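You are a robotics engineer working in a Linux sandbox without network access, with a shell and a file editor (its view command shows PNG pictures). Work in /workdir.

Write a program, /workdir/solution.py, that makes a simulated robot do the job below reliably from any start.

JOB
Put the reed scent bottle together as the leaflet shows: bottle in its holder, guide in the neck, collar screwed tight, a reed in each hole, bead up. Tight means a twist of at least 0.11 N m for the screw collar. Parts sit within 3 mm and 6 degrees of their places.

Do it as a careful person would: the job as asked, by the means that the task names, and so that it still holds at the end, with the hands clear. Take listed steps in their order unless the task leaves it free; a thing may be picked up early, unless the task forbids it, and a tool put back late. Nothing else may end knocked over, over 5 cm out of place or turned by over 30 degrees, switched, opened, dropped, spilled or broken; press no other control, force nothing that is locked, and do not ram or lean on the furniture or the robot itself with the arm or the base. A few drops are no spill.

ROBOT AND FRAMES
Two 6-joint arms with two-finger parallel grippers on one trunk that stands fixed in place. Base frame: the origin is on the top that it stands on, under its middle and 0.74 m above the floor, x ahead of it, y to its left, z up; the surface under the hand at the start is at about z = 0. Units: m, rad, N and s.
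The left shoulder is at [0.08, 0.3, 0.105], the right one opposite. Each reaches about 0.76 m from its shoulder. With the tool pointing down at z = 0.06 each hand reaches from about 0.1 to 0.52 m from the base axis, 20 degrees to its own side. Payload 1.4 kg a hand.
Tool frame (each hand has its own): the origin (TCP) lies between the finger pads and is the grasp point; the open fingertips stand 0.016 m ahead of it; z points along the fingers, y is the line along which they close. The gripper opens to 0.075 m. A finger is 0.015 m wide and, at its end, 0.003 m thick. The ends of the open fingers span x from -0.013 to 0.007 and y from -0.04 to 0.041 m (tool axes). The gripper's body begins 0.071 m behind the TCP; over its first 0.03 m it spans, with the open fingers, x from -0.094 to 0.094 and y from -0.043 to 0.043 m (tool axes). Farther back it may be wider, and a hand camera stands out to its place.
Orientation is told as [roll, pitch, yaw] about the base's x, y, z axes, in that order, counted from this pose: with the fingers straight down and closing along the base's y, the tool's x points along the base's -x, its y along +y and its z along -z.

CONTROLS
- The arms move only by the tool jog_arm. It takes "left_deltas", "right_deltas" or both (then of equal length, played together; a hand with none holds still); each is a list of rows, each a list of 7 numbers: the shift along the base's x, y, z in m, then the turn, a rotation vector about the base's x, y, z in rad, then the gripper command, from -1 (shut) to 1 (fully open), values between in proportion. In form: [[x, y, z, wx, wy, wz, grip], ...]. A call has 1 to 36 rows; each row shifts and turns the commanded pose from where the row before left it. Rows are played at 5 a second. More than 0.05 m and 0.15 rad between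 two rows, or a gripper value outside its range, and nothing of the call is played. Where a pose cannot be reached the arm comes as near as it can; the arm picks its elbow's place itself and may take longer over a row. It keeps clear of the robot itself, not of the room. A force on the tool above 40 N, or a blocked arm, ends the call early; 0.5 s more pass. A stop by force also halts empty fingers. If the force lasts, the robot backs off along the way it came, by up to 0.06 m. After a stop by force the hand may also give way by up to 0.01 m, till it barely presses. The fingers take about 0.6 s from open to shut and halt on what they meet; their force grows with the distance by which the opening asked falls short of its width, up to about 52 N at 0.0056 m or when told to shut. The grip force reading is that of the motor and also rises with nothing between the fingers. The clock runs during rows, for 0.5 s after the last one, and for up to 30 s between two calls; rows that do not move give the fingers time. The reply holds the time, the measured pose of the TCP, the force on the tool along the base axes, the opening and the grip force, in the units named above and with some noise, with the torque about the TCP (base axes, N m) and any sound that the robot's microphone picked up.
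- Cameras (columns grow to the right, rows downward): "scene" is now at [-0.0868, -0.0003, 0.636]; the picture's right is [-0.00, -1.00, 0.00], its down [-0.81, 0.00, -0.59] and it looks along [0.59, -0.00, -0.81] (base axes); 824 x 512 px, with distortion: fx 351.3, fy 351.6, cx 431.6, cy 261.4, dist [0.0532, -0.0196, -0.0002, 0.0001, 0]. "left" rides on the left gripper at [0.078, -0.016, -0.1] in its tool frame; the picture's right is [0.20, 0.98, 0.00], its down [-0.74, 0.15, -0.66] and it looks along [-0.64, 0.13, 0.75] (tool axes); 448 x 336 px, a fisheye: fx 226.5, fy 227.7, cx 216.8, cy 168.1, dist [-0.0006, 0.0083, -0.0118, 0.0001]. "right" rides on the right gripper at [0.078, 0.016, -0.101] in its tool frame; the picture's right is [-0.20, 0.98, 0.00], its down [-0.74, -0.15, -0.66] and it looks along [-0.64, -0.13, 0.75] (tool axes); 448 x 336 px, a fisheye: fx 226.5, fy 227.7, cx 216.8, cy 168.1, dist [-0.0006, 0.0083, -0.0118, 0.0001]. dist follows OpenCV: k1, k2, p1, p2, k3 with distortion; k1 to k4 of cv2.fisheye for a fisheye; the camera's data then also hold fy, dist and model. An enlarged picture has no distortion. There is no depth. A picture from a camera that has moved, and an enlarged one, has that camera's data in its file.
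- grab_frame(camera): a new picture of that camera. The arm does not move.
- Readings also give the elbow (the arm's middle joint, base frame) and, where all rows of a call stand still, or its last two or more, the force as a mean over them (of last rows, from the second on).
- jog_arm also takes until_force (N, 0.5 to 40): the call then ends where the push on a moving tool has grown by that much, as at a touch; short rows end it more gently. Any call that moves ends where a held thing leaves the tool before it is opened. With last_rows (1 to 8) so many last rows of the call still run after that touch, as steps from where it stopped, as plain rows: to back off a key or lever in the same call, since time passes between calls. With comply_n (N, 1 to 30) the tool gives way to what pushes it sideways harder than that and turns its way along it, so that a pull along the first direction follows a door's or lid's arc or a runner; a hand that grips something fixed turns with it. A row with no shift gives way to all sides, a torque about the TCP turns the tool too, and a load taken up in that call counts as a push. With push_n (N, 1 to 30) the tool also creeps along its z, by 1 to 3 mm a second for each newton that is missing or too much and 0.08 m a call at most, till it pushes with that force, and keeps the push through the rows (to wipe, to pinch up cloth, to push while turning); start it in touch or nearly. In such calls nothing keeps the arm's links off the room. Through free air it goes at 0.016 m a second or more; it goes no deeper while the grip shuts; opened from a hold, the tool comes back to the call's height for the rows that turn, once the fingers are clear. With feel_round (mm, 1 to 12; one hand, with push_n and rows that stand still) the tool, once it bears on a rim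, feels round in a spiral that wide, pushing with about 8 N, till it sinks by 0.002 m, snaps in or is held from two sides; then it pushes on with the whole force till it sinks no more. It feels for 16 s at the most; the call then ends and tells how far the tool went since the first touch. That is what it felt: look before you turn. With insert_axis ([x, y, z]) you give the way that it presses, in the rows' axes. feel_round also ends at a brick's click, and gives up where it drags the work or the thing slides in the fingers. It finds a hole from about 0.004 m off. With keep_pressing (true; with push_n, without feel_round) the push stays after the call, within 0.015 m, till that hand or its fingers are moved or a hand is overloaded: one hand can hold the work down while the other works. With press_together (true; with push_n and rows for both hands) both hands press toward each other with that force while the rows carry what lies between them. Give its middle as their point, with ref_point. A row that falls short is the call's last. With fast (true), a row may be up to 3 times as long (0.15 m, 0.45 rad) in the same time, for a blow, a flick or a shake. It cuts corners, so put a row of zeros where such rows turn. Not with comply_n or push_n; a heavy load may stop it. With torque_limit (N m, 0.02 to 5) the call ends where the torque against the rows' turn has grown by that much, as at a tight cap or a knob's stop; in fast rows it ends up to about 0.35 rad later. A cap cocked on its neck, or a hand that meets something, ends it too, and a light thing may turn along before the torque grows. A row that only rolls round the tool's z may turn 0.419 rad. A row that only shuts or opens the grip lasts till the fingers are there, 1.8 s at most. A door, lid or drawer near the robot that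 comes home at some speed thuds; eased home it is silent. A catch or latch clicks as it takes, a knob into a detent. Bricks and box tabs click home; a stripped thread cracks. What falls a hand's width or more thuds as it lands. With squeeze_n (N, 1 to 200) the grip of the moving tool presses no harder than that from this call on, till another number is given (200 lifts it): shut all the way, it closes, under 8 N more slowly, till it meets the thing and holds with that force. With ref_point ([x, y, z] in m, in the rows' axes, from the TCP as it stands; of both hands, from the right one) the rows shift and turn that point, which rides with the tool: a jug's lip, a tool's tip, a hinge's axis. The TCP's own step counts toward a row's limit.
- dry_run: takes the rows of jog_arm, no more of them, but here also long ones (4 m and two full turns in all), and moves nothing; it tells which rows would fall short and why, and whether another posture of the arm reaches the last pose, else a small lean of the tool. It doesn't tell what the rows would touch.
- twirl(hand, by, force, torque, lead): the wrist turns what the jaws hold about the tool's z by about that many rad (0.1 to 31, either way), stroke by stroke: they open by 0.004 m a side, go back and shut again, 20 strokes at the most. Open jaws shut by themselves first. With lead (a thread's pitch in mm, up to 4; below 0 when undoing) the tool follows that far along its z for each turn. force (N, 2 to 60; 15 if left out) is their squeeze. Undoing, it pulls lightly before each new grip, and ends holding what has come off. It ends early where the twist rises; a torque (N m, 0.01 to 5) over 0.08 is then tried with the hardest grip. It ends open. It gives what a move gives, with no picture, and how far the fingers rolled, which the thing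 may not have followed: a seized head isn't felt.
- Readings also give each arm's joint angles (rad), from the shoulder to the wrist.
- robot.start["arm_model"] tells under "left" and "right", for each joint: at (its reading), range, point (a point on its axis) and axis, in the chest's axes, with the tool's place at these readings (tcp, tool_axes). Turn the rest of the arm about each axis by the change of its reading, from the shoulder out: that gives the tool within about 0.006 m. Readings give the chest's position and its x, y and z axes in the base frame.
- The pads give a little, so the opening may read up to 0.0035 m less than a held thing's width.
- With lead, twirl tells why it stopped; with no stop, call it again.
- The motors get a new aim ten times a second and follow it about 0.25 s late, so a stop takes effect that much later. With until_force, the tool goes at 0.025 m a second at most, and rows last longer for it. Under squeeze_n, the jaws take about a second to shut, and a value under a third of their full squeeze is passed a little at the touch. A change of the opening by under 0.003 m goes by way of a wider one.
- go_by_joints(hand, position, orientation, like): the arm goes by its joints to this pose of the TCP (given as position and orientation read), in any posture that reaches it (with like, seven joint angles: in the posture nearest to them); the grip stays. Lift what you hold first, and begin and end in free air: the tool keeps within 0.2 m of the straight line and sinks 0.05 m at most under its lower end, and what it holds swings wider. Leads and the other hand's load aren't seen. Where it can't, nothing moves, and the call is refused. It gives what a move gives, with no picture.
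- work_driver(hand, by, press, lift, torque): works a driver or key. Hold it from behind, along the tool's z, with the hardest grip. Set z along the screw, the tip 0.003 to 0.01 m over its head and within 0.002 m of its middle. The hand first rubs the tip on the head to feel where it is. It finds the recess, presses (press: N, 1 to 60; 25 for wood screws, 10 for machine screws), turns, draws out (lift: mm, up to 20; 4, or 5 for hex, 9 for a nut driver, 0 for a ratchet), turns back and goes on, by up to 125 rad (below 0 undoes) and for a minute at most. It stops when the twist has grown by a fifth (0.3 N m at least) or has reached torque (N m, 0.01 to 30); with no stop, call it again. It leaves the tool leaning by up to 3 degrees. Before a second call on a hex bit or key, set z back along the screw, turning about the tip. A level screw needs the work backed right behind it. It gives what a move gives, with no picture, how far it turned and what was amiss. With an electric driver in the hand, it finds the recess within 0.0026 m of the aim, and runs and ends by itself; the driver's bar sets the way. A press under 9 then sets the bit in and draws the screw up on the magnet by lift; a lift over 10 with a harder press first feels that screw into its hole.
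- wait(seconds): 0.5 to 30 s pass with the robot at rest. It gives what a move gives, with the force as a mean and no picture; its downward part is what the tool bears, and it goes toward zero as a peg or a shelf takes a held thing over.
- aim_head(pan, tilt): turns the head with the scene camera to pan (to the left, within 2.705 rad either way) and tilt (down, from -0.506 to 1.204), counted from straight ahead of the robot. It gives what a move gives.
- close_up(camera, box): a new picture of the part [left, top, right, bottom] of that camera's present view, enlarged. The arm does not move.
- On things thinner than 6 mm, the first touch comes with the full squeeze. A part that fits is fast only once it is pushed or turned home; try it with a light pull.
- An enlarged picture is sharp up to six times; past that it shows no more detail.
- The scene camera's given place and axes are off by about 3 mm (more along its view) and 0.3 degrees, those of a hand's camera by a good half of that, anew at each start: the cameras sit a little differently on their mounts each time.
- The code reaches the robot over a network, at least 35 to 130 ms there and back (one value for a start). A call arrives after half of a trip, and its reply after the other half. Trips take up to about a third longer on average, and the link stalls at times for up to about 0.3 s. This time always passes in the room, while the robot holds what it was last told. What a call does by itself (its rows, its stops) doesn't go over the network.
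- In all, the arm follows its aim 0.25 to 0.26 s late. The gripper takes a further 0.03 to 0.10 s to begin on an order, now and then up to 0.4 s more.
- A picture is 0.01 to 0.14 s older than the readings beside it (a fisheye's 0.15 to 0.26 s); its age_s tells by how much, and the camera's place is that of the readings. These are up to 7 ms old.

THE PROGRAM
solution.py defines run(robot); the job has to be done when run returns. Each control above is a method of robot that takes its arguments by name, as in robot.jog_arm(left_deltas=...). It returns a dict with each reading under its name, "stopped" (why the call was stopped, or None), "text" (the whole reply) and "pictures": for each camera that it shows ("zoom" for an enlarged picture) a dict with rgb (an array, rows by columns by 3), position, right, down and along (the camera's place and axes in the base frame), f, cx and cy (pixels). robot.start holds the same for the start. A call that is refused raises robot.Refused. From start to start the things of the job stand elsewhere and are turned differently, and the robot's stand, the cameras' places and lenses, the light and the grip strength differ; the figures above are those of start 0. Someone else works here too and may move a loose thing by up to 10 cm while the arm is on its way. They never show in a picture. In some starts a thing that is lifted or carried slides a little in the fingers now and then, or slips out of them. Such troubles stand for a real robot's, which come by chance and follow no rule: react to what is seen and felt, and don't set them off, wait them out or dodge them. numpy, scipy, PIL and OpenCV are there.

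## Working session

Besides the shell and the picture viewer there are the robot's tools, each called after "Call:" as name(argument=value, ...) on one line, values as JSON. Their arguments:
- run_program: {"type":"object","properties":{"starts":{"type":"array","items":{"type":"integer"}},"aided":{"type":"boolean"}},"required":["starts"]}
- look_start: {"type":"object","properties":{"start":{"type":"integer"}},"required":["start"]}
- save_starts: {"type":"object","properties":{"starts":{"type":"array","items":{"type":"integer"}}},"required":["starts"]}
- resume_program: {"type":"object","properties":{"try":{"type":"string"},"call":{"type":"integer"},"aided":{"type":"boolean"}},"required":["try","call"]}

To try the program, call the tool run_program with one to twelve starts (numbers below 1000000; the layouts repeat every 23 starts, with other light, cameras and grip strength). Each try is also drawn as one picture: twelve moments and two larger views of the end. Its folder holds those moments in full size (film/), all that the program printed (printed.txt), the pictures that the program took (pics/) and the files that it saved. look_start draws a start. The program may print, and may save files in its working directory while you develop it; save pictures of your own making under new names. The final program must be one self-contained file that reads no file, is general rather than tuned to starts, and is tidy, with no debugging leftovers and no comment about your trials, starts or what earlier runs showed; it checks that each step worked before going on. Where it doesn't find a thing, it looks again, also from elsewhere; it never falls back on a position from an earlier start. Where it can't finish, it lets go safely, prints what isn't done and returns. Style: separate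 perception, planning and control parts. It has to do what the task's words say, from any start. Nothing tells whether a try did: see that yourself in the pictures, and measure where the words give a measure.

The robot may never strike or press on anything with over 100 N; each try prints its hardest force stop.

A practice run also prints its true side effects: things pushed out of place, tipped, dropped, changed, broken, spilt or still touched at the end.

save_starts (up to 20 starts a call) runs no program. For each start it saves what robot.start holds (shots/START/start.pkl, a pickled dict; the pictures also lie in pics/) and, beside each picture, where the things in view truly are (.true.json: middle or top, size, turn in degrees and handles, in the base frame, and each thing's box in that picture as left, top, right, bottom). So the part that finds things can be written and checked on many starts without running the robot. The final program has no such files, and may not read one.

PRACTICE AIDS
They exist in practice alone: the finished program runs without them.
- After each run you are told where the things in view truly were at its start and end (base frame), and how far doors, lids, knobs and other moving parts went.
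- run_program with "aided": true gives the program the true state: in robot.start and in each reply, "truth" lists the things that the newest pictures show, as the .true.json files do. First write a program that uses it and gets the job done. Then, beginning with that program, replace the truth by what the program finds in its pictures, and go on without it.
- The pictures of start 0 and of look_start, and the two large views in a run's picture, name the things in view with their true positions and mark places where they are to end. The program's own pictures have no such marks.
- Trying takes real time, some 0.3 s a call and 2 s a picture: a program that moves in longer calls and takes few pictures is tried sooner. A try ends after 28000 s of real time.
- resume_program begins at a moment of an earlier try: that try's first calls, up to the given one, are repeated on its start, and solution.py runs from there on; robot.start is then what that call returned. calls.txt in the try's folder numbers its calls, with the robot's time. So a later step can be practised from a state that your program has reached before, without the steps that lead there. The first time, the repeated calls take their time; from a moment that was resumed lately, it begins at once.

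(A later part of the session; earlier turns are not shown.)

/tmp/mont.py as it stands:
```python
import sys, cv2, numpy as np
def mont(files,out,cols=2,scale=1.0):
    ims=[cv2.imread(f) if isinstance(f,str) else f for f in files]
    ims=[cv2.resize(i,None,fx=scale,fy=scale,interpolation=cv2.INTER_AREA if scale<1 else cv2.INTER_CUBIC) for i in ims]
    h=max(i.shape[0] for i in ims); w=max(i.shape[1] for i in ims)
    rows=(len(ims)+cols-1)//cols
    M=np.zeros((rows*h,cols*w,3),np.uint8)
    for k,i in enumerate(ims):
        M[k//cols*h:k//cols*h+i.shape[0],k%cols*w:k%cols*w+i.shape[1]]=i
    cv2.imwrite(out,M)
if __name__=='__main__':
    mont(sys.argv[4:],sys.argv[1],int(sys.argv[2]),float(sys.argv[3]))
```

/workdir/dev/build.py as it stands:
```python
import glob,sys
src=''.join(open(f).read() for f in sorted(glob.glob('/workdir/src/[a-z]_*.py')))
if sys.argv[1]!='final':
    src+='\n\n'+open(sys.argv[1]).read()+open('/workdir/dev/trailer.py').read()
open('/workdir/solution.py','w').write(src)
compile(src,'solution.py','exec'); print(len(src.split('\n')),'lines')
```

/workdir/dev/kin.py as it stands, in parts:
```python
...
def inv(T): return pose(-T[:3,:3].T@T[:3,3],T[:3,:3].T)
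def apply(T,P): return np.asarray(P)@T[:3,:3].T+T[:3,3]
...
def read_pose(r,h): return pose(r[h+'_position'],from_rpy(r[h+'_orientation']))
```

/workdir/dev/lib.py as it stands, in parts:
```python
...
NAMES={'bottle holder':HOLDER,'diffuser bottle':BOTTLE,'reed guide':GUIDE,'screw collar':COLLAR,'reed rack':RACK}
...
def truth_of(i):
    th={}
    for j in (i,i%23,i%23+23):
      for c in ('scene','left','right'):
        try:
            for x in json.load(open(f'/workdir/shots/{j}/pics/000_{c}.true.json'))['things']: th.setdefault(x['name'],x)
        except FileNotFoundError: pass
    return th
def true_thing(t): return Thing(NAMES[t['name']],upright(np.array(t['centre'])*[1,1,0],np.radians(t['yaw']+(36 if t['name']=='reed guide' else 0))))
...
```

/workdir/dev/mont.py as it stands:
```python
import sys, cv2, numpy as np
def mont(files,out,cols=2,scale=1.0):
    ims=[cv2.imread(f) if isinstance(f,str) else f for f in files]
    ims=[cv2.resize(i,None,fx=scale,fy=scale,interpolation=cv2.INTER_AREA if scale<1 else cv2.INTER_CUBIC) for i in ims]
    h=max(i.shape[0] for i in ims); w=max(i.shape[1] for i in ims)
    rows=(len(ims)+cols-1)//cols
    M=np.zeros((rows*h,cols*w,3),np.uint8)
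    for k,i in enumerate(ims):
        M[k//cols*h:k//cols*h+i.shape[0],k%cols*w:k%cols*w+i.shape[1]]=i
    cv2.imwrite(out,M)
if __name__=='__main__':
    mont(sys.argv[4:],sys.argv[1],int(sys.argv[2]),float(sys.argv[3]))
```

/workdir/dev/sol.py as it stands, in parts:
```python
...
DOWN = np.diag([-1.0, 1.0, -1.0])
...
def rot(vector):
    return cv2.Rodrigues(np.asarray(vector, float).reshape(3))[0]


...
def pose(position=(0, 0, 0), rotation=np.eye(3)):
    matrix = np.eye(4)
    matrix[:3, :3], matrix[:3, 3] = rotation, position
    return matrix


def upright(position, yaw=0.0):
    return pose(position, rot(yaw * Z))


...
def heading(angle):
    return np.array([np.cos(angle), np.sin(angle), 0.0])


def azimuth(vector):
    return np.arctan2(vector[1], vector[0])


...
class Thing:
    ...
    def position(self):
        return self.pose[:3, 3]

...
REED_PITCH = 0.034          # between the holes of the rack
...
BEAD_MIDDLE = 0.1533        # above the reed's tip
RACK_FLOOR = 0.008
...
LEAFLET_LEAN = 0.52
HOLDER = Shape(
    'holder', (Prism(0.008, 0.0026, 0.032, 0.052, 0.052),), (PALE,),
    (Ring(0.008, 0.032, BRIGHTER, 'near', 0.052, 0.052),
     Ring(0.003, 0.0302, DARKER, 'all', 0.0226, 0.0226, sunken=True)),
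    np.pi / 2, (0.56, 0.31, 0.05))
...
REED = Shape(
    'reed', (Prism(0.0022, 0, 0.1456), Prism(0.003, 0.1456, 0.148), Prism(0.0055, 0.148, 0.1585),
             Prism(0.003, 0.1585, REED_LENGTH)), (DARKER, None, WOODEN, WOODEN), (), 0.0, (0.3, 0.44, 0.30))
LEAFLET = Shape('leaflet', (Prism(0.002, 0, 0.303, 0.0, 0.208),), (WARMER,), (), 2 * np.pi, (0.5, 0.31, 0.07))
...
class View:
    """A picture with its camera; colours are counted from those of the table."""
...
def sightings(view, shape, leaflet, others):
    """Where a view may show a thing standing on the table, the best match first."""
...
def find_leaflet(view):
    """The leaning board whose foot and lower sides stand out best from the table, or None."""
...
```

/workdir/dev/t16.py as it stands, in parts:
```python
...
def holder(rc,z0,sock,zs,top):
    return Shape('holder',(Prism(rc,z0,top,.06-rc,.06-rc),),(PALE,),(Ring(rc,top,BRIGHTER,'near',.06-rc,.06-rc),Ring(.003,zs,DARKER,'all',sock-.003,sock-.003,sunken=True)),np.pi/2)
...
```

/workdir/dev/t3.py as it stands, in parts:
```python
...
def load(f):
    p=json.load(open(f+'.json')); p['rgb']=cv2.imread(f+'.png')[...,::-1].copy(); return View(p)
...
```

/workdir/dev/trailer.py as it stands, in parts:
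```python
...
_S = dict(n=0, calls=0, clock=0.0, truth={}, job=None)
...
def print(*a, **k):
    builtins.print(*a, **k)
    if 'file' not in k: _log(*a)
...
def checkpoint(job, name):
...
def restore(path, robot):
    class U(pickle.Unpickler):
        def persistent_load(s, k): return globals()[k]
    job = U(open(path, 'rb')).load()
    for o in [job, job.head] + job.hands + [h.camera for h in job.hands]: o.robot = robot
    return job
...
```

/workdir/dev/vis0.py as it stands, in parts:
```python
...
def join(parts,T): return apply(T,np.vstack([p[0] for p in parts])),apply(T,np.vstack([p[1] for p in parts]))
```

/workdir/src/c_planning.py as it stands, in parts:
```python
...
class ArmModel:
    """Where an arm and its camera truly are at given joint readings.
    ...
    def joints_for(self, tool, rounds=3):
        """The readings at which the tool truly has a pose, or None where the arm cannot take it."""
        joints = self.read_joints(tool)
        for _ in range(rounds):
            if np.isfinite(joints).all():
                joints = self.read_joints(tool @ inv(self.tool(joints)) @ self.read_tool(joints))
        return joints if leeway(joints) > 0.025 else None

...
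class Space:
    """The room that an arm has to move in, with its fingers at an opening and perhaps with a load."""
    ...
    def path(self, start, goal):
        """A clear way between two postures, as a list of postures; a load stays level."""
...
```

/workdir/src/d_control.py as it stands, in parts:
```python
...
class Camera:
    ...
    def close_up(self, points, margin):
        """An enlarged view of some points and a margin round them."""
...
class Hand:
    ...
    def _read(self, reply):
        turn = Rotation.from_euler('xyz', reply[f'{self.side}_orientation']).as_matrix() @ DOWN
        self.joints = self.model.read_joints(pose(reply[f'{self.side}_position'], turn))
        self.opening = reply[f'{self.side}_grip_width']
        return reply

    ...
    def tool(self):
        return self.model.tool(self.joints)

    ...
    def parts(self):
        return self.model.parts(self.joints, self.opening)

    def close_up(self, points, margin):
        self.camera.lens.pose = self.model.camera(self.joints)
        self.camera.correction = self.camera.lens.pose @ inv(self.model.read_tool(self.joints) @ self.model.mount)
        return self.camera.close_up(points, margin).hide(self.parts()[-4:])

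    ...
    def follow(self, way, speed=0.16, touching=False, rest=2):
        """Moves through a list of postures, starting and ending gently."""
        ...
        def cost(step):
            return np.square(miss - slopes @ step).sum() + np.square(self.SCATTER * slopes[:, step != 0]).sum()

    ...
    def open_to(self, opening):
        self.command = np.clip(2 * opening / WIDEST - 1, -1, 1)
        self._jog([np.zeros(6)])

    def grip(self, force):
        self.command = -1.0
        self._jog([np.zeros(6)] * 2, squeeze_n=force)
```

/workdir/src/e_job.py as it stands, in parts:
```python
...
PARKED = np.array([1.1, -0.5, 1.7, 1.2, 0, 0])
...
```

```bash
cd /workdir && cut -c1-420 runs/015_start1/printed.txt | grep -v "^left_" | head -50; cut -c1-300 runs/015_start1/calls.txt | tail -12; head -8 runs/015_start1/log.txt | cut -c1-200
```

```text
clock: 221.2
right_position: [0.3036, -0.1807, 0.1104]
right_orientation: [-0.017, -0.003, -0.464]
right_ft_force: [3.9, 1.8, 0.2]
right_mean force: [3.48, 1.08, 1.79]
right_wrist_torque: [-0.08, -0.03, 0.04]
right_grip_width: 0.073
right_gripper_force: 0.1
right_joint angles: [0.347, 0.117, 0.0, 1.759, 1.276, 1.585, 0.81]
right_elbow: [0.1082, -0.2814, 0.367]
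chest position: [-0.0, 0.0001, 0.105]
chest axes: [[1.0, 0.0, 0.0], [0.0, 1.0, 0.0], [0.0, 0.0, 1.0]]
head pan, tilt: [-0.002, 0.998]
fingers rolled: 3.002
strokes: 3
[ 346.2  116.6 1759.4 1275.8  -13.9 -810.3] [  1.7  -0.4 109.8] [ 17.  -20.2]
[{'name': 'screw collar', 'centre': [0.3, -0.18, 0.102], 'size': [0.049, 0.049, 0.019], 'yaw': 170.0, 'tilt': 0, 'foot_top_z': [0.093, 0.112]}, {'name': 'bottle holder', 'centre': [0.3, -0.18, 0.016], 'size': [0.12, 0.12, 0.032], 'yaw': -90.0, 'tilt': 0, 'foot_top_z': [0.0, 0.032]}]
clock: 272.8
right_position: [0.2927, -0.1735, 0.1069]
right
[ 404.   107.7 1783.2 1255.6  -11.4 -653. ] [ -8.6   6.7 106.2] [ 22.  -14.9]
[{'name': 'screw collar', 'centre': [0.3, -0.18, 0.101], 'size': [0.049, 0.049, 0.019], 'yaw': 6.0, 'tilt': 0, 'foot_top_z': [0.092, 0.111]}, {'name': 'bottle holder', 'centre': [0.3, -0.18, 0.016], 'size': [0.12, 0.12, 0.032], 'yaw': -90.0, 'tilt': 0, 'foot_top_z': [0.0, 0.032]}]
clock: 298.9
right_position: [0.2973, -0.1807, 0.1043]
righ
[  312.7   -28.8  1932.8  1221.3   -19.3 -1457.4] [ -6.4   1.  104. ] [ 43.4 -17.3]
[{'name': 'screw collar', 'centre': [0.3, -0.18, 0.1], 'size': [0.049, 0.049, 0.019], 'yaw': -161.0, 'tilt': 0, 'foot_top_z': [0.09, 0.109]}, {'name': 'bottle holder', 'centre': [0.3, -0.18, 0.016], 'size': [0.12, 0.12, 0.032], 'yaw': -90.0, 'tilt': 0, 'foot_top_z': [0.0, 0.032]}]
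clock: 328.1
right_position: [0.2985, -0.1777, 0.1005]
[  325.7    27.1  1893.2  1217.    -13.3 -1250.7] [ -4.8   3.4 100.1] [ 30.4 -15. ]
[{'name': 'screw collar', 'centre': [0.3, -0.18, 0.098], 'size': [0.049, 0.049, 0.019], 'yaw': 37.0, 'tilt': 0, 'foot_top_z': [0.089, 0.108]}, {'name': 'bottle holder', 'centre': [0.3, -0.18, 0.016], 'size': [0.12, 0.12, 0.032], 'yaw': -90.0, 'tilt': 0, 'foot_top_z': [0.0, 0.032]}]
clock: 401.4
right_position: [0.2937, -0.1785, 0.0975]
rig
[ 432.6  116.4 1808.1 1208.3  -32.2 -413.8] [-6.5  1.7 97. ] [ 43.6 -27.3]
[{'name': 'screw collar', 'centre': [0.3, -0.18, 0.098], 'size': [0.049, 0.049, 0.019], 'yaw': -24.0, 'tilt': 0, 'foot_top_z': [0.088, 0.107]}, {'name': 'bottle holder', 'centre': [0.3, -0.18, 0.016], 'size': [0.12, 0.12, 0.032], 'yaw': -90.0, 'tilt': 0, 'foot_top_z': [0.0, 0.032]}]
105 200.4 s close_up
106 202.6 s jog_arm
107 221.2 s twirl
108 221.3 s grab_frame
109 272.8 s twirl
110 272.9 s grab_frame
111 298.9 s twirl
112 298.9 s grab_frame
113 328.1 s twirl
114 328.2 s grab_frame
115 401.4 s twirl
116 401.5 s grab_frame
[3 198s]   fit 001_holder_register q 0.98 n 65 [-0.9 -0.9 -0.4 -2.9  0.7  0.4] sd [0.1 0.1 0.2 3.9 2.6 1.4]
[5 200s]   fit 002_holder_register q 1.00 n 61 [ 0.3  0.7 -0.   0.4 -2.  -0.1] sd [0.1 0.1 0.2 3.9 2.6 1.5]
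[6 203s]   line_up 0 calls [ 0.2  0.6  0.6  2.6 -2.5  2.7] -> [ 0.2  0.6  0.6  2.6 -2.5  2.7]
[6 203s] CHECKPOINT ready
[7 221s] clock: 221.2
left_position: [0.1592, 0.5021, 0.2729]
left_orientation: [0.026, -0.731, 1.1]
left_ft_force: [-0.9, 0.5, 0.1]
```

```bash
cd /workdir && cat > dev/m3.py <<'E'
TRACED=[]
def show(r): print(' | '.join(l for l in r['text'].split('\n') if not l.startswith(('left_','chest','head','right_elbow','right_pos','right_ori'))), '| stopped', r['stopped'])
def collar(robot):
    robot.grab_frame(camera='right'); T=_S['truth']; T=T.get('things') if isinstance(T,dict) else T
    print([(t['name'][-6:],t['centre'],t['yaw']) for t in T if t['name'][-6:] in('collar','holder','bottle',' guide')], [k for t in T if 'collar' in t['name'] for k in t])
def MAIN(robot):
    job=restore('/workdir/runs/015_start1/state_ready.pkl',robot)
    hand=job.hands[1]; holder=job.things['holder']
    r=robot.twirl(hand=hand.side,by=20.0,force=15,torque=0.2,lead=3.0); hand._read(r); show(r); collar(robot)
    print(hand.joints*1000,(hand.tool[:3,3]-holder.position)*1000, hand.tool[:2,2]*1000)
    checkpoint(job,'twirled')
E
python3 dev/build.py dev/m3.py
```

```text
1543 lines
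```

Call:
resume_program(try="015_start1", call=106, aided=true)

```text
start 1: the program ran to its end; ended at 277 s after 2 calls; force stops 0; side effects: none; picture: runs/016_start1/film.png
truly, at the start (base frame, m): diffuser bottle middle [0.231, 0.047, 0.044], turned -166.0 degrees; reed guide middle [0.144, -0.116, 0.011], turned 161.0 degrees; diffuser reed middle [0.213, -0.319, 0.089], turned -55.0 degrees; diffuser reed middle [0.233, -0.347, 0.089], turned -55.0 degrees; diffuser reed middle [0.252, -0.375, 0.089], turned -55.0 degrees; diffuser reed middle [0.272, -0.403, 0.089], turned -55.0 degrees; diffuser reed middle [0.291, -0.431, 0.089], turned -55.0 degrees; screw collar middle [0.24, 0.18, 0.01], turned 15.0 degrees; reed rack middle [0.253, -0.373, 0.022], turned -55.0 degrees; leaflet middle [0.516, -0.096, 0.133], turned -81.0 degrees
truly, at the end (base frame, m): diffuser bottle middle [0.3, -0.18, 0.056], turned 90.0 degrees; reed guide middle [0.3, -0.18, 0.102], turned 123.0 degrees; diffuser reed middle [0.213, -0.319, 0.089], turned -55.0 degrees; diffuser reed middle [0.233, -0.347, 0.089], turned -55.0 degrees; diffuser reed middle [0.252, -0.375, 0.089], turned -55.0 degrees; diffuser reed middle [0.272, -0.403, 0.089], turned -55.0 degrees; diffuser reed middle [0.291, -0.431, 0.089], turned -55.0 degrees; screw collar middle [0.3, -0.18, 0.102], turned 69.0 degrees; bottle holder middle [0.3, -0.18, 0.016], turned -90.0 degrees; reed rack middle [0.253, -0.373, 0.022], turned -55.0 degrees; leaflet middle [0.516, -0.096, 0.133], turned -81.0 degrees
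clock: 276.7 | right_ft_force: [3.3, 0.1, 1.6] | right_mean force: [3.14, 0.46, 1.58] | right_wrist_torque: [-0.08, -0.02, 0.06] | right_grip_width: 0.075 | right_gripper_force: 0.0 | right_joint angles: [0.33, 0.0, 0.0, 1.892, 1.281, 1.585, 1.703] | fingers rolled: 4.904 | strokes: 5 | stopped None
[('bottle', [0.3, -0.18, 0.056], 90.0), (' guide', [0.3, -0.18, 0.102], 123.0), ('collar', [0.3, -0.18, 0.102], 69.0), ('holder', [0.3, -0.18, 0.016], -90.0)] ['name', 'centre', 'size', 'yaw', 'tilt', 'foot_top_z']
[  329.      1.   1891.4  1281.5   -14.8 -1704.6] [ -2.6   8.7 107.2] [ -3.7 -28.6]
```

```bash
cd /workdir && cat > dev/m3.py <<'E'
TRACED=[]
def show(r): print(' | '.join(l for l in r['text'].split('\n') if not l.startswith(('left_','chest','head','right_elbow','right_pos','right_ori','right_ft','right_grip'))), '| stopped', r['stopped'], [k for k in r if not k.startswith(('left','right'))])
def collar(robot):
    robot.grab_frame(camera='right'); T=_S['truth']; T=T.get('things') if isinstance(T,dict) else T
    print([(t['name'][-6:],t['centre'],t['yaw']) for t in T if t['name'][-6:] in('collar','holder','bottle',' guide')])
def MAIN(robot):
    job=restore('/workdir/runs/016_start1/state_twirled.pkl',robot)
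    hand=job.hands[1]; holder=job.things['holder']; torques=[.12,.2,.3,.45]
    for k in range(9):
        r=robot.twirl(hand=hand.side,by=20.0,force=15,torque=torques[0],lead=3.0); hand._read(r); print(torques[0]); show(r); collar(robot)
        print((hand.tool[:3,3]-holder.position)*1000, hand.tool[:2,2]*1000)
        if r['stopped'] or 'tight' in r['text']: torques.pop(0)
        if not torques: break
E
python3 dev/build.py dev/m3.py
```

```text
1545 lines
```

Call:
resume_program(try="016_start1", call=108, aided=true)

```text
start 1: the program ran to its end; ended at 385 s after 8 calls; force stops 0; side effects: reed bottle is still touched; picture: runs/017_start1/film.png
truly, at the start (base frame, m): diffuser bottle middle [0.231, 0.047, 0.044], turned -166.0 degrees; reed guide middle [0.144, -0.116, 0.011], turned 161.0 degrees; diffuser reed middle [0.213, -0.319, 0.089], turned -55.0 degrees; diffuser reed middle [0.233, -0.347, 0.089], turned -55.0 degrees; diffuser reed middle [0.252, -0.375, 0.089], turned -55.0 degrees; diffuser reed middle [0.272, -0.403, 0.089], turned -55.0 degrees; diffuser reed middle [0.291, -0.431, 0.089], turned -55.0 degrees; screw collar middle [0.24, 0.18, 0.01], turned 15.0 degrees; reed rack middle [0.253, -0.373, 0.022], turned -55.0 degrees; leaflet middle [0.516, -0.096, 0.133], turned -81.0 degrees
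truly, at the end (base frame, m): diffuser bottle middle [0.299, -0.179, 0.056], turned 90.0 degrees; reed guide middle [0.299, -0.18, 0.102], turned 123.0 degrees; diffuser reed middle [0.213, -0.319, 0.089], turned -55.0 degrees; diffuser reed middle [0.233, -0.347, 0.089], turned -55.0 degrees; diffuser reed middle [0.252, -0.375, 0.089], turned -55.0 degrees; diffuser reed middle [0.272, -0.403, 0.089], turned -55.0 degrees; diffuser reed middle [0.291, -0.431, 0.089], turned -55.0 degrees; screw collar middle [0.299, -0.179, 0.099], turned 69.0 degrees; bottle holder middle [0.3, -0.18, 0.016], turned -90.0 degrees; reed rack middle [0.253, -0.373, 0.022], turned -55.0 degrees; leaflet middle [0.516, -0.096, 0.133], turned -81.0 degrees
0.12
clock: 302.6 | right_wrist_torque: [-0.04, 0.0, 0.05] | right_joint angles: [0.3, -0.058, 0.0, 1.979, 1.257, 1.581, 2.04] | fingers rolled: 0.052 | strokes: 3 | stopped: the arm has no room for the strokes | stopped the arm has no room for the strokes ['stopped', 'text', 'clock', 'chest position', 'chest axes', 'head pan, tilt', 'fingers rolled', 'strokes', 'truth', 'pictures']
[('bottle', [0.299, -0.18, 0.056], 90.0), (' guide', [0.3, -0.18, 0.102], 123.0), ('collar', [0.299, -0.18, 0.099], 69.0), ('holder', [0.3, -0.18, 0.016], -90.0)]
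[-0.8 -1.4 99.7] [ -7.6 -23.9]
0.2
clock: 332.0 | right_wrist_torque: [-0.1, 0.01, 0.03] | right_joint angles: [0.279, -0.037, 0.0, 1.995, 1.244, 1.581, 2.04] | fingers rolled: 0.052 | strokes: 3 | stopped: the arm has no room for the strokes | stopped the arm has no room for the strokes ['stopped', 'text', 'clock', 'chest position', 'chest axes', 'head pan, tilt', 'fingers rolled', 'strokes', 'truth', 'pictures']
[('bottle', [0.3, -0.18, 0.056], 89.0), (' guide', [0.3, -0.18, 0.102], 122.0), ('collar', [0.3, -0.18, 0.099], 68.0), ('holder', [0.3, -0.18, 0.016], -90.0)]
[-0.3 -6.8 90.1] [-34.9 -32. ]
0.3
clock: 358.2 | right_wrist_torque: [-0.08, 0.03, 0.0] | right_joint angles: [0.257, -0.014, 0.0, 2.009, 1.234, 1.578, 2.042] | fingers rolled: 0.052 | strokes: 3 | stopped: the arm has no room for the strokes | stopped the arm has no room for the strokes ['stopped', 'text', 'clock', 'chest position', 'chest axes', 'head pan, tilt', 'fingers rolled', 'strokes', 'truth', 'pictures']
[('bottle', [0.3, -0.179, 0.056], 90.0), (' guide', [0.3, -0.18, 0.102], 123.0), ('collar', [0.3, -0.179, 0.099], 69.0), ('holder', [0.3, -0.18, 0.016], -90.0)]
[  0.3 -12.7  81.1] [-61. -36.]
0.45
clock: 384.8 | right_wrist_torque: [-0.08, 0.06, 0.07] | right_joint angles: [0.239, 0.002, 0.0, 2.032, 1.218, 1.578, 2.042] | fingers rolled: 0.052 | strokes: 3 | stopped: the arm has no room for the strokes | stopped the arm has no room for the strokes ['stopped', 'text', 'clock', 'chest position', 'chest axes', 'head pan, tilt', 'fingers rolled', 'strokes', 'truth', 'pictures']
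[('bottle', [0.299, -0.179, 0.056], 90.0), (' guide', [0.299, -0.18, 0.102], 123.0), ('collar', [0.299, -0.179, 0.099], 69.0), ('holder', [0.3, -0.18, 0.016], -90.0)]
[ -1.2 -17.9  71.6] [-83.8 -39.1]
```

```bash
cd /workdir && cat runs/017_start1/printed.txt | sed "s/\['clock.*//" | cut -c1-500
```

```text
0.12
clock: 302.6 | right_wrist_torque: [-0.04, 0.0, 0.05] | right_joint angles: [0.3, -0.058, 0.0, 1.979, 1.257, 1.581, 2.04] | fingers rolled: 0.052 | strokes: 3 | stopped: the arm has no room for the strokes | stopped the arm has no room for the strokes ['stopped', 'text', 'clock', 'chest position', 'chest axes', 'head pan, tilt', 'fingers rolled', 'strokes', 'truth', 'pictures']
[('bottle', [0.299, -0.18, 0.056], 90.0), (' guide', [0.3, -0.18, 0.102], 123.0), ('collar', [0.299, -0.18, 0.099], 69.0), ('holder', [0.3, -0.18, 0.016], -90.0)]
[-0.8 -1.4 99.7] [ -7.6 -23.9]
0.2
clock: 332.0 | right_wrist_torque: [-0.1, 0.01, 0.03] | right_joint angles: [0.279, -0.037, 0.0, 1.995, 1.244, 1.581, 2.04] | fingers rolled: 0.052 | strokes: 3 | stopped: the arm has no room for the strokes | stopped the arm has no room for the strokes ['stopped', 'text', 'clock', 'chest position', 'chest axes', 'head pan, tilt', 'fingers rolled', 'strokes', 'truth', 'pictures']
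[('bottle', [0.3, -0.18, 0.056], 89.0), (' guide', [0.3, -0.18, 0.102], 122.0), ('collar', [0.3, -0.18, 0.099], 68.0), ('holder', [0.3, -0.18, 0.016], -90.0)]
[-0.3 -6.8 90.1] [-34.9 -32. ]
0.3
clock: 358.2 | right_wrist_torque: [-0.08, 0.03, 0.0] | right_joint angles: [0.257, -0.014, 0.0, 2.009, 1.234, 1.578, 2.042] | fingers rolled: 0.052 | strokes: 3 | stopped: the arm has no room for the strokes | stopped the arm has no room for the strokes ['stopped', 'text', 'clock', 'chest position', 'chest axes', 'head pan, tilt', 'fingers rolled', 'strokes', 'truth', 'pictures']
[('bottle', [0.3, -0.179, 0.056], 90.0), (' guide', [0.3, -0.18, 0.102], 123.0), ('collar', [0.3, -0.179, 0.099], 69.0), ('holder', [0.3, -0.18, 0.016], -90.0)]
[  0.3 -12.7  81.1] [-61. -36.]
0.45
clock: 384.8 | right_wrist_torque: [-0.08, 0.06, 0.07] | right_joint angles: [0.239, 0.002, 0.0, 2.032, 1.218, 1.578, 2.042] | fingers rolled: 0.052 | strokes: 3 | stopped: the arm has no room for the strokes | stopped the arm has no room for the strokes ['stopped', 'text', 'clock', 'chest position', 'chest axes', 'head pan, tilt', 'fingers rolled', 'strokes', 'truth', 'pictures']
[('bottle', [0.299, -0.179, 0.056], 90.0), (' guide', [0.299, -0.18, 0.102], 123.0), ('collar', [0.299, -0.179, 0.099], 69.0), ('holder', [0.3, -0.18, 0.016], -90.0)]
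[ -1.2 -17.9  71.6] [-83.8 -39.1]
```

```bash
cd /workdir && cat > dev/m3.py <<'E'
TRACED=[]
def collar(robot):
    robot.close_up(camera='scene',box=[480,220,640,340]); T=_S['truth']; T=T.get('things') if isinstance(T,dict) else T
    return [(t['name'][-6:],t['centre'],t['yaw']) if 'collar' in t['name'] else t['yaw'] for t in T if t['name'][-6:] in('collar','holder','bottle')]
def MAIN(robot):
    job=restore('/workdir/runs/015_start1/state_ready.pkl',robot)
    hand=job.hands[1]; holder=job.things['holder']; centre=hand.tool[:3,3]*[1,1,0]+[.0002,.0006,0]
    out=azimuth(holder.position-hand.model.base); z=.113; yaw=out
    def at(yaw,z): return pose(centre+z*Z,rot(yaw*Z)@DOWN)
    def turn(to,dz,speed,touch):
        nonlocal yaw,z
        n=2+int(abs(to-yaw)/.1); way=[hand.model.joints_for(at(a,b)) for a,b in zip(np.linspace(yaw,to,n)[1:],np.linspace(z,z+dz,n)[1:])]
        hand.follow(way,speed,touch); yaw,z=to,z+dz
        return (way[-1]-hand.joints)*1000,(hand.tool[:3,3]-at(yaw,z)[:3,3])*1000
    def wrench():
        r=_S['last']; return r['right_ft_force'],r['right_wrist_torque'],r['right_gripper_force'],r['right_grip_width']
    for k in range(4):
        hand.open_to(.066); print('back',*turn(out+1.45,0,.25,False)); hand.grip(10)
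        for j in range(2): print(' turn',*turn(yaw-1.45,-.0007,.2,True),*wrench())
        print(collar(robot))
    for F in (2,4,6,9,13,20,32,50):
        hand.open_to(.066); turn(out+.5,0,.25,False); hand.grip(F)
        for j in range(2): print(F,' turn',*turn(yaw-.4,0,.1,True),*wrench())
        print(collar(robot))
    hand.open_to(.066)
E
python3 dev/build.py dev/m3.py
```

```text
1557 lines
```

Call:
resume_program(try="015_start1", call=106, aided=true)

```text
start 1: the program ran to its end; ended at 378 s after 73 calls; force stops 0; side effects: none; picture: runs/018_start1/film.png
truly, at the start (base frame, m): diffuser bottle middle [0.231, 0.047, 0.044], turned -166.0 degrees; reed guide middle [0.144, -0.116, 0.011], turned 161.0 degrees; diffuser reed middle [0.213, -0.319, 0.089], turned -55.0 degrees; diffuser reed middle [0.233, -0.347, 0.089], turned -55.0 degrees; diffuser reed middle [0.252, -0.375, 0.089], turned -55.0 degrees; diffuser reed middle [0.272, -0.403, 0.089], turned -55.0 degrees; diffuser reed middle [0.291, -0.431, 0.089], turned -55.0 degrees; screw collar middle [0.24, 0.18, 0.01], turned 15.0 degrees; reed rack middle [0.253, -0.373, 0.022], turned -55.0 degrees; leaflet middle [0.516, -0.096, 0.133], turned -81.0 degrees
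truly, at the end (base frame, m): diffuser bottle middle [0.301, -0.181, 0.056], turned 6.0 degrees; reed guide middle [0.301, -0.181, 0.102], turned 42.0 degrees; diffuser reed middle [0.213, -0.319, 0.089], turned -55.0 degrees; diffuser reed middle [0.233, -0.347, 0.089], turned -55.0 degrees; diffuser reed middle [0.252, -0.375, 0.089], turned -55.0 degrees; diffuser reed middle [0.272, -0.403, 0.089], turned -55.0 degrees; diffuser reed middle [0.291, -0.431, 0.089], turned -55.0 degrees; screw collar middle [0.301, -0.181, 0.098], turned -107.0 degrees; bottle holder middle [0.301, -0.181, 0.016], turned -173.0 degrees; reed rack middle [0.253, -0.373, 0.022], turned -55.0 degrees; leaflet middle [0.516, -0.096, 0.133], turned -81.0 degrees
] [-0.5  0.1  0.3]
 turn [ -0.8  -3.8   5.5  -8.1   0.3 -10.5] [-0.4 -0.5  0.6] [1.6, -0.3, -0.4] [-0.01, 0.01, 0.04] 11.4 0.0484
 turn [ -2.3  -0.9   3.7  -0.8   5.2 -10.1] [ 0.4 -0.3  0.4] [1.6, 0.3, 0.2] [0.06, 0.02, 0.03] 11.2 0.0484
[90.0, ('collar', [0.299, -0.179, 0.099], 35.0), -90.0]
2  turn [-2.9 -6.   0.9 -2.2  0.5 -9.4] [-0.3  0.1 -1.2] [1.5, 0.0, -0.6] [-0.05, 0.05, 0.02] 5.8 0.0487
2  turn [ -5.1  -4.6   0.    1.8   3.6 -13.3] [ 0.1  0.3 -1.3] [-0.4, -0.4, 0.1] [0.03, 0.03, 0.08] 5.2 0.0485
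[88.0, ('collar', [0.3, -0.18, 0.098], -8.0), -90.0]
4  turn [ -5.   -6.6   6.2  -4.    1.8 -25.3] [ 0.7  0.3 -0.2] [1.0, 0.8, 0.0] [0.0, 0.05, 0.19] 6.2 0.0485
4  turn [-4.8 -4.1  5.2  5.7  3.7 -9.5] [ 2.2  1.3 -0.2] [1.8, 0.0, 0.1] [-0.02, 0.03, 0.06] 5.4 0.0478
[88.0, ('collar', [0.3, -0.179, 0.098], -25.0), -90.0]
6  turn [-4.  -1.3  0.3 -1.3  2.4 -7.2] [-0.3  0.2 -0.2] [-0.4, -0.3, -0.4] [-0.02, 0.05, 0.04] 5.3 0.0483
6  turn [ -2.3   1.4  -2.1  11.8   3.1 -14. ] [ 2.1  0.4 -0.6] [0.3, -1.1, -0.9] [0.06, -0.01, 0.06] 5.7 0.048
[88.0, ('collar', [0.3, -0.18, 0.098], -25.0), -90.0]
9  turn [ -4.4  -2.7   3.5   0.8   1.4 -12.9] [0.9 0.9 0. ] [-0.1, -0.4, -0.1] [-0.01, 0.06, 0.08] 7.0 0.0483
9  turn [  1.4  10.   -2.1  34.2   1.8 -22.7] [7.5 1.4 0.8] [1.1, -1.0, 1.0] [0.04, -0.03, 0.15] 4.8 0.0476
[89.0, ('collar', [0.298, -0.18, 0.098], -24.0), -90.0]
13  turn [ -4.   -1.3  -3.4  -4.6   3.8 -20.2] [-1.5 -1.2 -0.8] [0.4, -0.1, -0.2] [0.0, 0.08, 0.14] 9.8 0.0483
13  turn [ -2.8   1.7   0.9  22.8   4.7 -23.5] [ 5.4  1.2 -0.4] [-0.5, -1.1, 1.6] [0.07, 0.01, 0.15] 8.9 0.0478
[87.0, ('collar', [0.3, -0.18, 0.098], -26.0), -91.0]
20  turn [ -5.2  -7.    6.2   0.2   5.2 -51.1] [ 2.5 -0.6 -0.5] [0.8, 0.2, -0.3] [-0.04, 0.05, 0.41] 17.9 0.0476
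20  turn [ -2.3   2.7  10.8  25.7  10.5 -16. ] [8.7 1.9 1.9] [1.4, -0.8, 0.6] [-0.03, 0.03, 0.11] 16.1 0.0434
[75.0, ('collar', [0.294, -0.181, 0.099], -39.0), -105.0]
32  turn [ -7.1  -1.8   1.3  -0.1   4.3 -56.2] [ 1.1 -0.8 -0.2] [2.2, 0.3, 0.0] [-0.03, 0.04, 0.46] 29.0 0.0472
32  turn [ -6.8  -1.9   0.1   3.5   2.8 -54.5] [ 0.6 -0.8 -0.6] [-1.0, -0.1, -0.5] [-0.03, 0.04, 0.45] 29.1 0.0472
[47.0, ('collar', [0.299, -0.181, 0.098], -66.0), -131.0]
50  turn [ -4.9  -0.4  -2.2  11.1   4.8 -53.4] [ 2.9 -0.5 -1. ] [0.7, -0.7, 0.0] [-0.03, 0.04, 0.38] 48.7 0.0476
50  turn [ -4.6  -2.9   0.1  10.2   7.7 -58.7] [ 2.7 -1.6 -1.2] [3.1, 0.1, 0.1] [-0.06, 0.05, 0.48] 49.0 0.0476
[6.0, ('collar', [0.3, -0.182, 0.098], -108.0), -173.0]
```

```bash
cd /workdir && cut -c1-200 runs/018_start1/log.txt
```

```text
[2 208s] back [-2.2 -2.5  1.   2.1 -0.8  5.7] [ 0.1  1.  -0.4]
[3 210s]   grip width 48.7 force 6.4
[4 214s]  turn [-3.6 -2.3  1.  -3.6  7.2 -2.7] [-0.4 -0.6 -0.2] [-0.1, -0.8, -0.3] [-0.06, 0.03, 0.04] 6.5 0.0487
[5 219s]  turn [  1.   -0.3  -0.3   1.1  -1.6 -10.6] [-0.2 -0.2 -0.1] [-0.1, -1.2, 0.4] [0.05, 0.01, 0.04] 6.5 0.0487
[6 219s] [89.0, ('collar', [0.299, -0.179, 0.103], 169.0), -90.0]
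[8 227s] back [-3.  -5.3  4.7 -1.3  5.7  6.7] [0.7 0.4 0.1]
[9 230s]   grip width 48.6 force 8.0
[10 234s]  turn [ -3.5  -6.1   6.2  -8.6   0.2 -12.8] [-0.5  0.1  0.1] [1.4, 0.2, 0.7] [-0.02, 0.06, 0.08] 8.3 0.0486
[11 238s]  turn [ -0.4   6.1  -5.3   4.9   3.5 -12. ] [-0.5 -0.8  0. ] [-1.4, 0.1, -0.1] [-0.01, -0.04, 0.05] 8.4 0.0486
[12 238s] [89.0, ('collar', [0.299, -0.18, 0.101], 4.0), -90.0]
[14 246s] back [-0.5 -2.8  1.4  3.1  1.9 -0.9] [ 1.1  0.5 -0.3]
[15 249s]   grip width 48.0 force 11.9
[16 253s]  turn [ -2.   -7.9   7.5  -8.1   0.2 -13.3] [ 0.1 -0.1 -0.1] [2.3, -0.1, 0.3] [-0.03, 0.04, 0.05] 11.7 0.048
[17 257s]  turn [-2.4  5.3 -2.7  3.7  6.4 -8.9] [-0.1 -0.6  0.3] [-1.8, -1.5, 0.1] [-0.06, -0.04, 0.01] 11.5 0.048
[18 257s] [89.0, ('collar', [0.299, -0.18, 0.1], -160.0), -90.0]
[20 266s] back [-0.6  6.4 -4.9  4.6 -0.8  4.2] [-0.5  0.1  0.3]
[21 269s]   grip width 48.4 force 11.9
[22 273s]  turn [ -0.8  -3.8   5.5  -8.1   0.3 -10.5] [-0.4 -0.5  0.6] [1.6, -0.3, -0.4] [-0.01, 0.01, 0.04] 11.4 0.0484
[23 277s]  turn [ -2.3  -0.9   3.7  -0.8   5.2 -10.1] [ 0.4 -0.3  0.4] [1.6, 0.3, 0.2] [0.06, 0.02, 0.03] 11.2 0.0484
[24 277s] [90.0, ('collar', [0.299, -0.179, 0.099], 35.0), -90.0]
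[27 287s]   grip width 48.7 force 6.6
[28 289s] 2  turn [-2.9 -6.   0.9 -2.2  0.5 -9.4] [-0.3  0.1 -1.2] [1.5, 0.0, -0.6] [-0.05, 0.05, 0.02] 5.8 0.0487
[29 292s] 2  turn [ -5.1  -4.6   0.    1.8   3.6 -13.3] [ 0.1  0.3 -1.3] [-0.4, -0.4, 0.1] [0.03, 0.03, 0.08] 5.2 0.0485
[30 292s] [88.0, ('collar', [0.3, -0.18, 0.098], -8.0), -90.0]
[33 299s]   grip width 48.7 force 5.7
[34 301s] 4  turn [ -5.   -6.6   6.2  -4.    1.8 -25.3] [ 0.7  0.3 -0.2] [1.0, 0.8, 0.0] [0.0, 0.05, 0.19] 6.2 0.0485
[35 305s] 4  turn [-4.8 -4.1  5.2  5.7  3.7 -9.5] [ 2.2  1.3 -0.2] [1.8, 0.0, 0.1] [-0.02, 0.03, 0.06] 5.4 0.0478
[36 305s] [88.0, ('collar', [0.3, -0.179, 0.098], -25.0), -90.0]
[39 311s]   grip width 48.3 force 5.8
[40 314s] 6  turn [-4.  -1.3  0.3 -1.3  2.4 -7.2] [-0.3  0.2 -0.2] [-0.4, -0.3, -0.4] [-0.02, 0.05, 0.04] 5.3 0.0483
[41 317s] 6  turn [ -2.3   1.4  -2.1  11.8   3.1 -14. ] [ 2.1  0.4 -0.6] [0.3, -1.1, -0.9] [0.06, -0.01, 0.06] 5.7 0.048
[42 317s] [88.0, ('collar', [0.3, -0.18, 0.098], -25.0), -90.0]
[45 324s]   grip width 47.7 force 11.7
[46 327s] 9  turn [ -4.4  -2.7   3.5   0.8   1.4 -12.9] [0.9 0.9 0. ] [-0.1, -0.4, -0.1] [-0.01, 0.06, 0.08] 7.0 0.0483
[47 330s] 9  turn [  1.4  10.   -2.1  34.2   1.8 -22.7] [7.5 1.4 0.8] [1.1, -1.0, 1.0] [0.04, -0.03, 0.15] 4.8 0.0476
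[48 330s] [89.0, ('collar', [0.298, -0.18, 0.098], -24.0), -90.0]
[51 336s]   grip width 47.7 force 15.4
[52 339s] 13  turn [ -4.   -1.3  -3.4  -4.6   3.8 -20.2] [-1.5 -1.2 -0.8] [0.4, -0.1, -0.2] [0.0, 0.08, 0.14] 9.8 0.0483
[53 342s] 13  turn [ -2.8   1.7   0.9  22.8   4.7 -23.5] [ 5.4  1.2 -0.4] [-0.5, -1.1, 1.6] [0.07, 0.01, 0.15] 8.9 0.0478
[54 342s] [87.0, ('collar', [0.3, -0.18, 0.098], -26.0), -91.0]
[57 348s]   grip width 47.6 force 17.0
[58 351s] 20  turn [ -5.2  -7.    6.2   0.2   5.2 -51.1] [ 2.5 -0.6 -0.5] [0.8, 0.2, -0.3] [-0.04, 0.05, 0.41] 17.9 0.0476
[59 354s] 20  turn [ -2.3   2.7  10.8  25.7  10.5 -16. ] [8.7 1.9 1.9] [1.4, -0.8, 0.6] [-0.03, 0.03, 0.11] 16.1 0.0434
[60 354s] [75.0, ('collar', [0.294, -0.181, 0.099], -39.0), -105.0]
[63 360s]   grip width 48.2 force 32.5
[64 363s] 32  turn [ -7.1  -1.8   1.3  -0.1   4.3 -56.2] [ 1.1 -0.8 -0.2] [2.2, 0.3, 0.0] [-0.03, 0.04, 0.46] 29.0 0.0472
[65 366s] 32  turn [ -6.8  -1.9   0.1   3.5   2.8 -54.5] [ 0.6 -0.8 -0.6] [-1.0, -0.1, -0.5] [-0.03, 0.04, 0.45] 29.1 0.0472
[66 366s] [47.0, ('collar', [0.299, -0.181, 0.098], -66.0), -131.0]
[69 372s]   grip width 47.6 force 49.1
[70 374s] 50  turn [ -4.9  -0.4  -2.2  11.1   4.8 -53.4] [ 2.9 -0.5 -1. ] [0.7, -0.7, 0.0] [-0.03, 0.04, 0.38] 48.7 0.0476
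[71 377s] 50  turn [ -4.6  -2.9   0.1  10.2   7.7 -58.7] [ 2.7 -1.6 -1.2] [3.1, 0.1, 0.1] [-0.06, 0.05, 0.48] 49.0 0.0476
[72 377s] [6.0, ('collar', [0.3, -0.182, 0.098], -108.0), -173.0]
[73 378s] end; wall 332 s, of it in calls 330 s
```

```bash
cd /workdir && cat > dev/t19.py <<'E'
from lib import *
import kin
def world(i):
    th=truth_of(i); things={sh.name:true_thing(th[n]) for n,sh in NAMES.items() if n in th}
    L=th['leaflet']; yaw=np.radians(L['yaw']+90); R=rot(yaw*Z)@rot(LEAFLET_LEAN*Y)
    things['leaflet']=Thing(LEAFLET,pose(np.array(L['centre'])*[1,1,0]-.089*heading(yaw),R))
    reeds=[Thing(REED,upright(apply(things['rack'].pose,[(k-2)*REED_PITCH,0,RACK_FLOOR]))) for k in range(5)]
    return things,reeds
def models():
    s=pickle.load(open('/workdir/shots/0/start.pkl','rb')); out=[]
    for h,sg in (('left',1),('right',-1)):
        m=ArmModel(sg); T=kin.read_pose(s,h); m.mount=inv(T)@View(s['pictures'][h]).pose; out.append(m)
    return out
def reed_grip(tilt): return pose(BEAD_MIDDLE*Z,rot(-tilt*Y)@DOWN)@pose([0,0,-.010])
if __name__=='__main__':
  M=models()
  for i in range(23):
    things,reeds=world(i); H=things['holder'].position; out=[]
    fixed=[things[n] for n in('holder','rack','leaflet')]
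    for m,o in ((M[1],M[0]),(M[0],M[1])):
        other=o.parts(PARKED*[o.sign,1,1,1,1,1],.075); line=''
        for tilt in np.arange(.6,1.6,.15):
            G=reed_grip(tilt); sp=Space(m,fixed,other,.026); yaws=azimuth(H-m.base)+np.arange(-1.5,1.6,.25)
            put=min(sp.cost([upright(H+z*Z,y)@G for z in(.13,.037)],.004)[0] for y in yaws)
            n=0
            if put<9:
              left=list(reeds)
              while left:
                best=None
                for r in left:
                    sp=Space(m,fixed+[x for x in left if x is not r],other,.026); yaws=azimuth(r.position-m.base)+np.arange(-1.5,1.6,.25)
                    if any(sp.cost([upright(r.position+z*Z,y)@G for z in(0,.06)],.004)[0]<9 for y in sorted(yaws,key=lambda y:abs(y-yaws[6]))): best=r; break
                if best is None: break
                left=[x for x in left if x is not best]; n+=1
            line+=' -' if put>9 else ' %d'%n
        out.append(line)
    print('%2d'%i,'holder',H[:2],'rack',things['rack'].position[:2],'%4.0f'%np.degrees(things['rack'].yaw),' R',out[0],' L',out[1],flush=True)
E
time python3 dev/t19.py
```

```text
 0 holder [0.35 0.02] rack [ 0.33 -0.23]  -80  R  - 5 5 5 5 5 5  L  0 1 3 4 5 5 5Traceback (most recent call last):
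  File "/workdir/dev/t19.py", line 18, in <module>
    things,reeds=world(i); H=things['holder'].position; out=[]
                             ~~~~~~^^^^^^^^^^
KeyError: 'holder'

real	0m2.478s
user	0m2.204s
sys	0m0.178s
```

```bash
cd /workdir && python3 - <<'E'
import sys; sys.path.insert(0,'dev')
from lib import *
for i in range(23):
    th=truth_of(i); miss=[n for n in list(NAMES)+['leaflet'] if n not in th]
    if miss:
        s=pickle.load(open(f'/workdir/shots/{i}/start.pkl','rb')); v=View(s['pictures']['scene'])
        print(i,miss,[ (t.position, np.degrees(t.yaw)) for n in miss if n in NAMES for t in sightings(v,NAMES[n],None,[])[:1]])
E
```

```text
1 ['bottle holder'] [(array([ 0.31, -0.18,  0.  ]), np.float64(-0.25253730481249403))]
4 ['leaflet'] []
5 ['leaflet'] []
7 ['leaflet'] []
8 ['leaflet'] []
11 ['leaflet'] []
12 ['bottle holder', 'leaflet'] [(array([ 0.3 , -0.18,  0.  ]), np.float64(89.96995976092157))]
```

```bash
cd /workdir && python3 - <<'E'
s=open('dev/t19.py').read()
s=s.replace("""    L=th['leaflet']; yaw=np.radians(L['yaw']+90); R=rot(yaw*Z)@rot(LEAFLET_LEAN*Y)
    things['leaflet']=Thing(LEAFLET,pose(np.array(L['centre'])*[1,1,0]-.089*heading(yaw),R))
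""","""    things.setdefault('holder',Thing(HOLDER,upright([.3,-.18,0])))
    if 'leaflet' in th:
        L=th['leaflet']; yaw=np.radians(L['yaw']+90); R=rot(yaw*Z)@rot(LEAFLET_LEAN*Y)
        things['leaflet']=Thing(LEAFLET,pose(np.array(L['centre'])*[1,1,0]-.089*heading(yaw),R))
    else: things['leaflet']=find_leaflet(View(pickle.load(open(f'/workdir/shots/{i}/start.pkl','rb'))['pictures']['scene'])) or Thing(LEAFLET,pose([.6,0,0],rot(.52*Y)))
""")
open('dev/t19.py','w').write(s)
E
time python3 dev/t19.py
```

```text
 0 holder [0.35 0.02] rack [ 0.33 -0.23]  -80  R  - 5 5 5 5 5 5  L  0 1 3 4 5 5 5
 1 holder [ 0.3  -0.18] rack [ 0.25 -0.37]  -55  R  5 5 5 4 3 2 1  L  - - 0 1 2 3 4
 2 holder [ 0.2  -0.18] rack [ 0.33 -0.37]  -88  R  - 5 5 5 5 - -  L  - - 0 0 1 3 3
 3 holder [ 0.25 -0.13] rack [ 0.2  -0.34]  -61  R  4 3 2 1 0 0 0  L  - 0 1 2 4 5 5
 4 holder [ 0.25 -0.23] rack [ 0.37 -0.39]  -96  R  - 5 5 5 5 5 5  L  - - - 0 0 1 2
 5 holder [ 0.3  -0.18] rack [ 0.33 -0.38]  -97  R  5 5 5 5 5 5 5  L  - - 0 0 1 2 3
 6 holder [ 0.35 -0.08] rack [ 0.36 -0.25] -119  R  5 5 5 5 5 5 5  L  - 0 1 4 5 5 5
 7 holder [ 0.35 -0.18] rack [ 0.4  -0.39]  -55  R  5 5 5 5 5 5 5  L  - - - 0 0 1 2
 8 holder [ 0.35 -0.13] rack [ 0.39 -0.31]  -82  R  5 5 5 5 5 5 5  L  - - 0 1 2 4 4
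 9 holder [0.3  0.07] rack [ 0.29 -0.13] -119  R  - 5 5 5 5 5 5  L  4 5 5 5 5 5 5
10 holder [ 0.3  -0.23] rack [ 0.2  -0.45] -102  R  5 5 5 5 3 3 2  L  - - - 0 0 1 2
11 holder [ 0.35 -0.23] rack [ 0.28 -0.41] -109  R  5 5 5 5 5 5 5  L  - - - - 1 2 3
12 holder [ 0.3  -0.18] rack [ 0.24 -0.42] -121  R  5 5 5 5 5 5 5  L  - - 0 0 0 2 3
13 holder [ 0.3  -0.03] rack [ 0.34 -0.22]  -69  R  5 5 5 5 5 5 5  L  0 2 3 4 5 5 5
14 holder [ 0.3  -0.13] rack [ 0.29 -0.36]  -83  R  5 5 5 5 5 5 5  L  - 0 0 1 2 3 4
15 holder [ 0.35 -0.18] rack [ 0.35 -0.36] -127  R  5 5 5 5 5 5 5  L  - - - 0 1 3 4
16 holder [0.35 0.12] rack [ 0.27 -0.11]  -61  R  - - 5 5 5 5 5  L  4 5 5 5 5 5 5
17 holder [ 0.35 -0.08] rack [ 0.31 -0.25]  -54  R  5 5 5 5 5 5 5  L  - 1 3 4 5 5 5
18 holder [0.35 0.12] rack [ 0.26 -0.09] -116  R  - - 5 5 5 5 5  L  5 5 5 5 5 5 5
19 holder [ 0.25 -0.08] rack [ 0.15 -0.31]  -91  R  0 0 0 0 0 0 0  L  - 1 2 3 4 5 5
20 holder [ 0.3  -0.13] rack [ 0.36 -0.31]  -82  R  5 5 5 5 5 5 5  L  - 0 0 1 3 4 5
21 holder [ 0.25 -0.13] rack [ 0.34 -0.33] -120  R  5 5 5 5 5 5 5  L  - 0 0 0 2 4 5
22 holder [0.35 0.12] rack [ 0.33 -0.05]  -88  R  - - 5 5 5 5 5  L  5 5 5 5 5 5 5
real	0m53.461s
user	0m51.459s
sys	0m2.154s
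```

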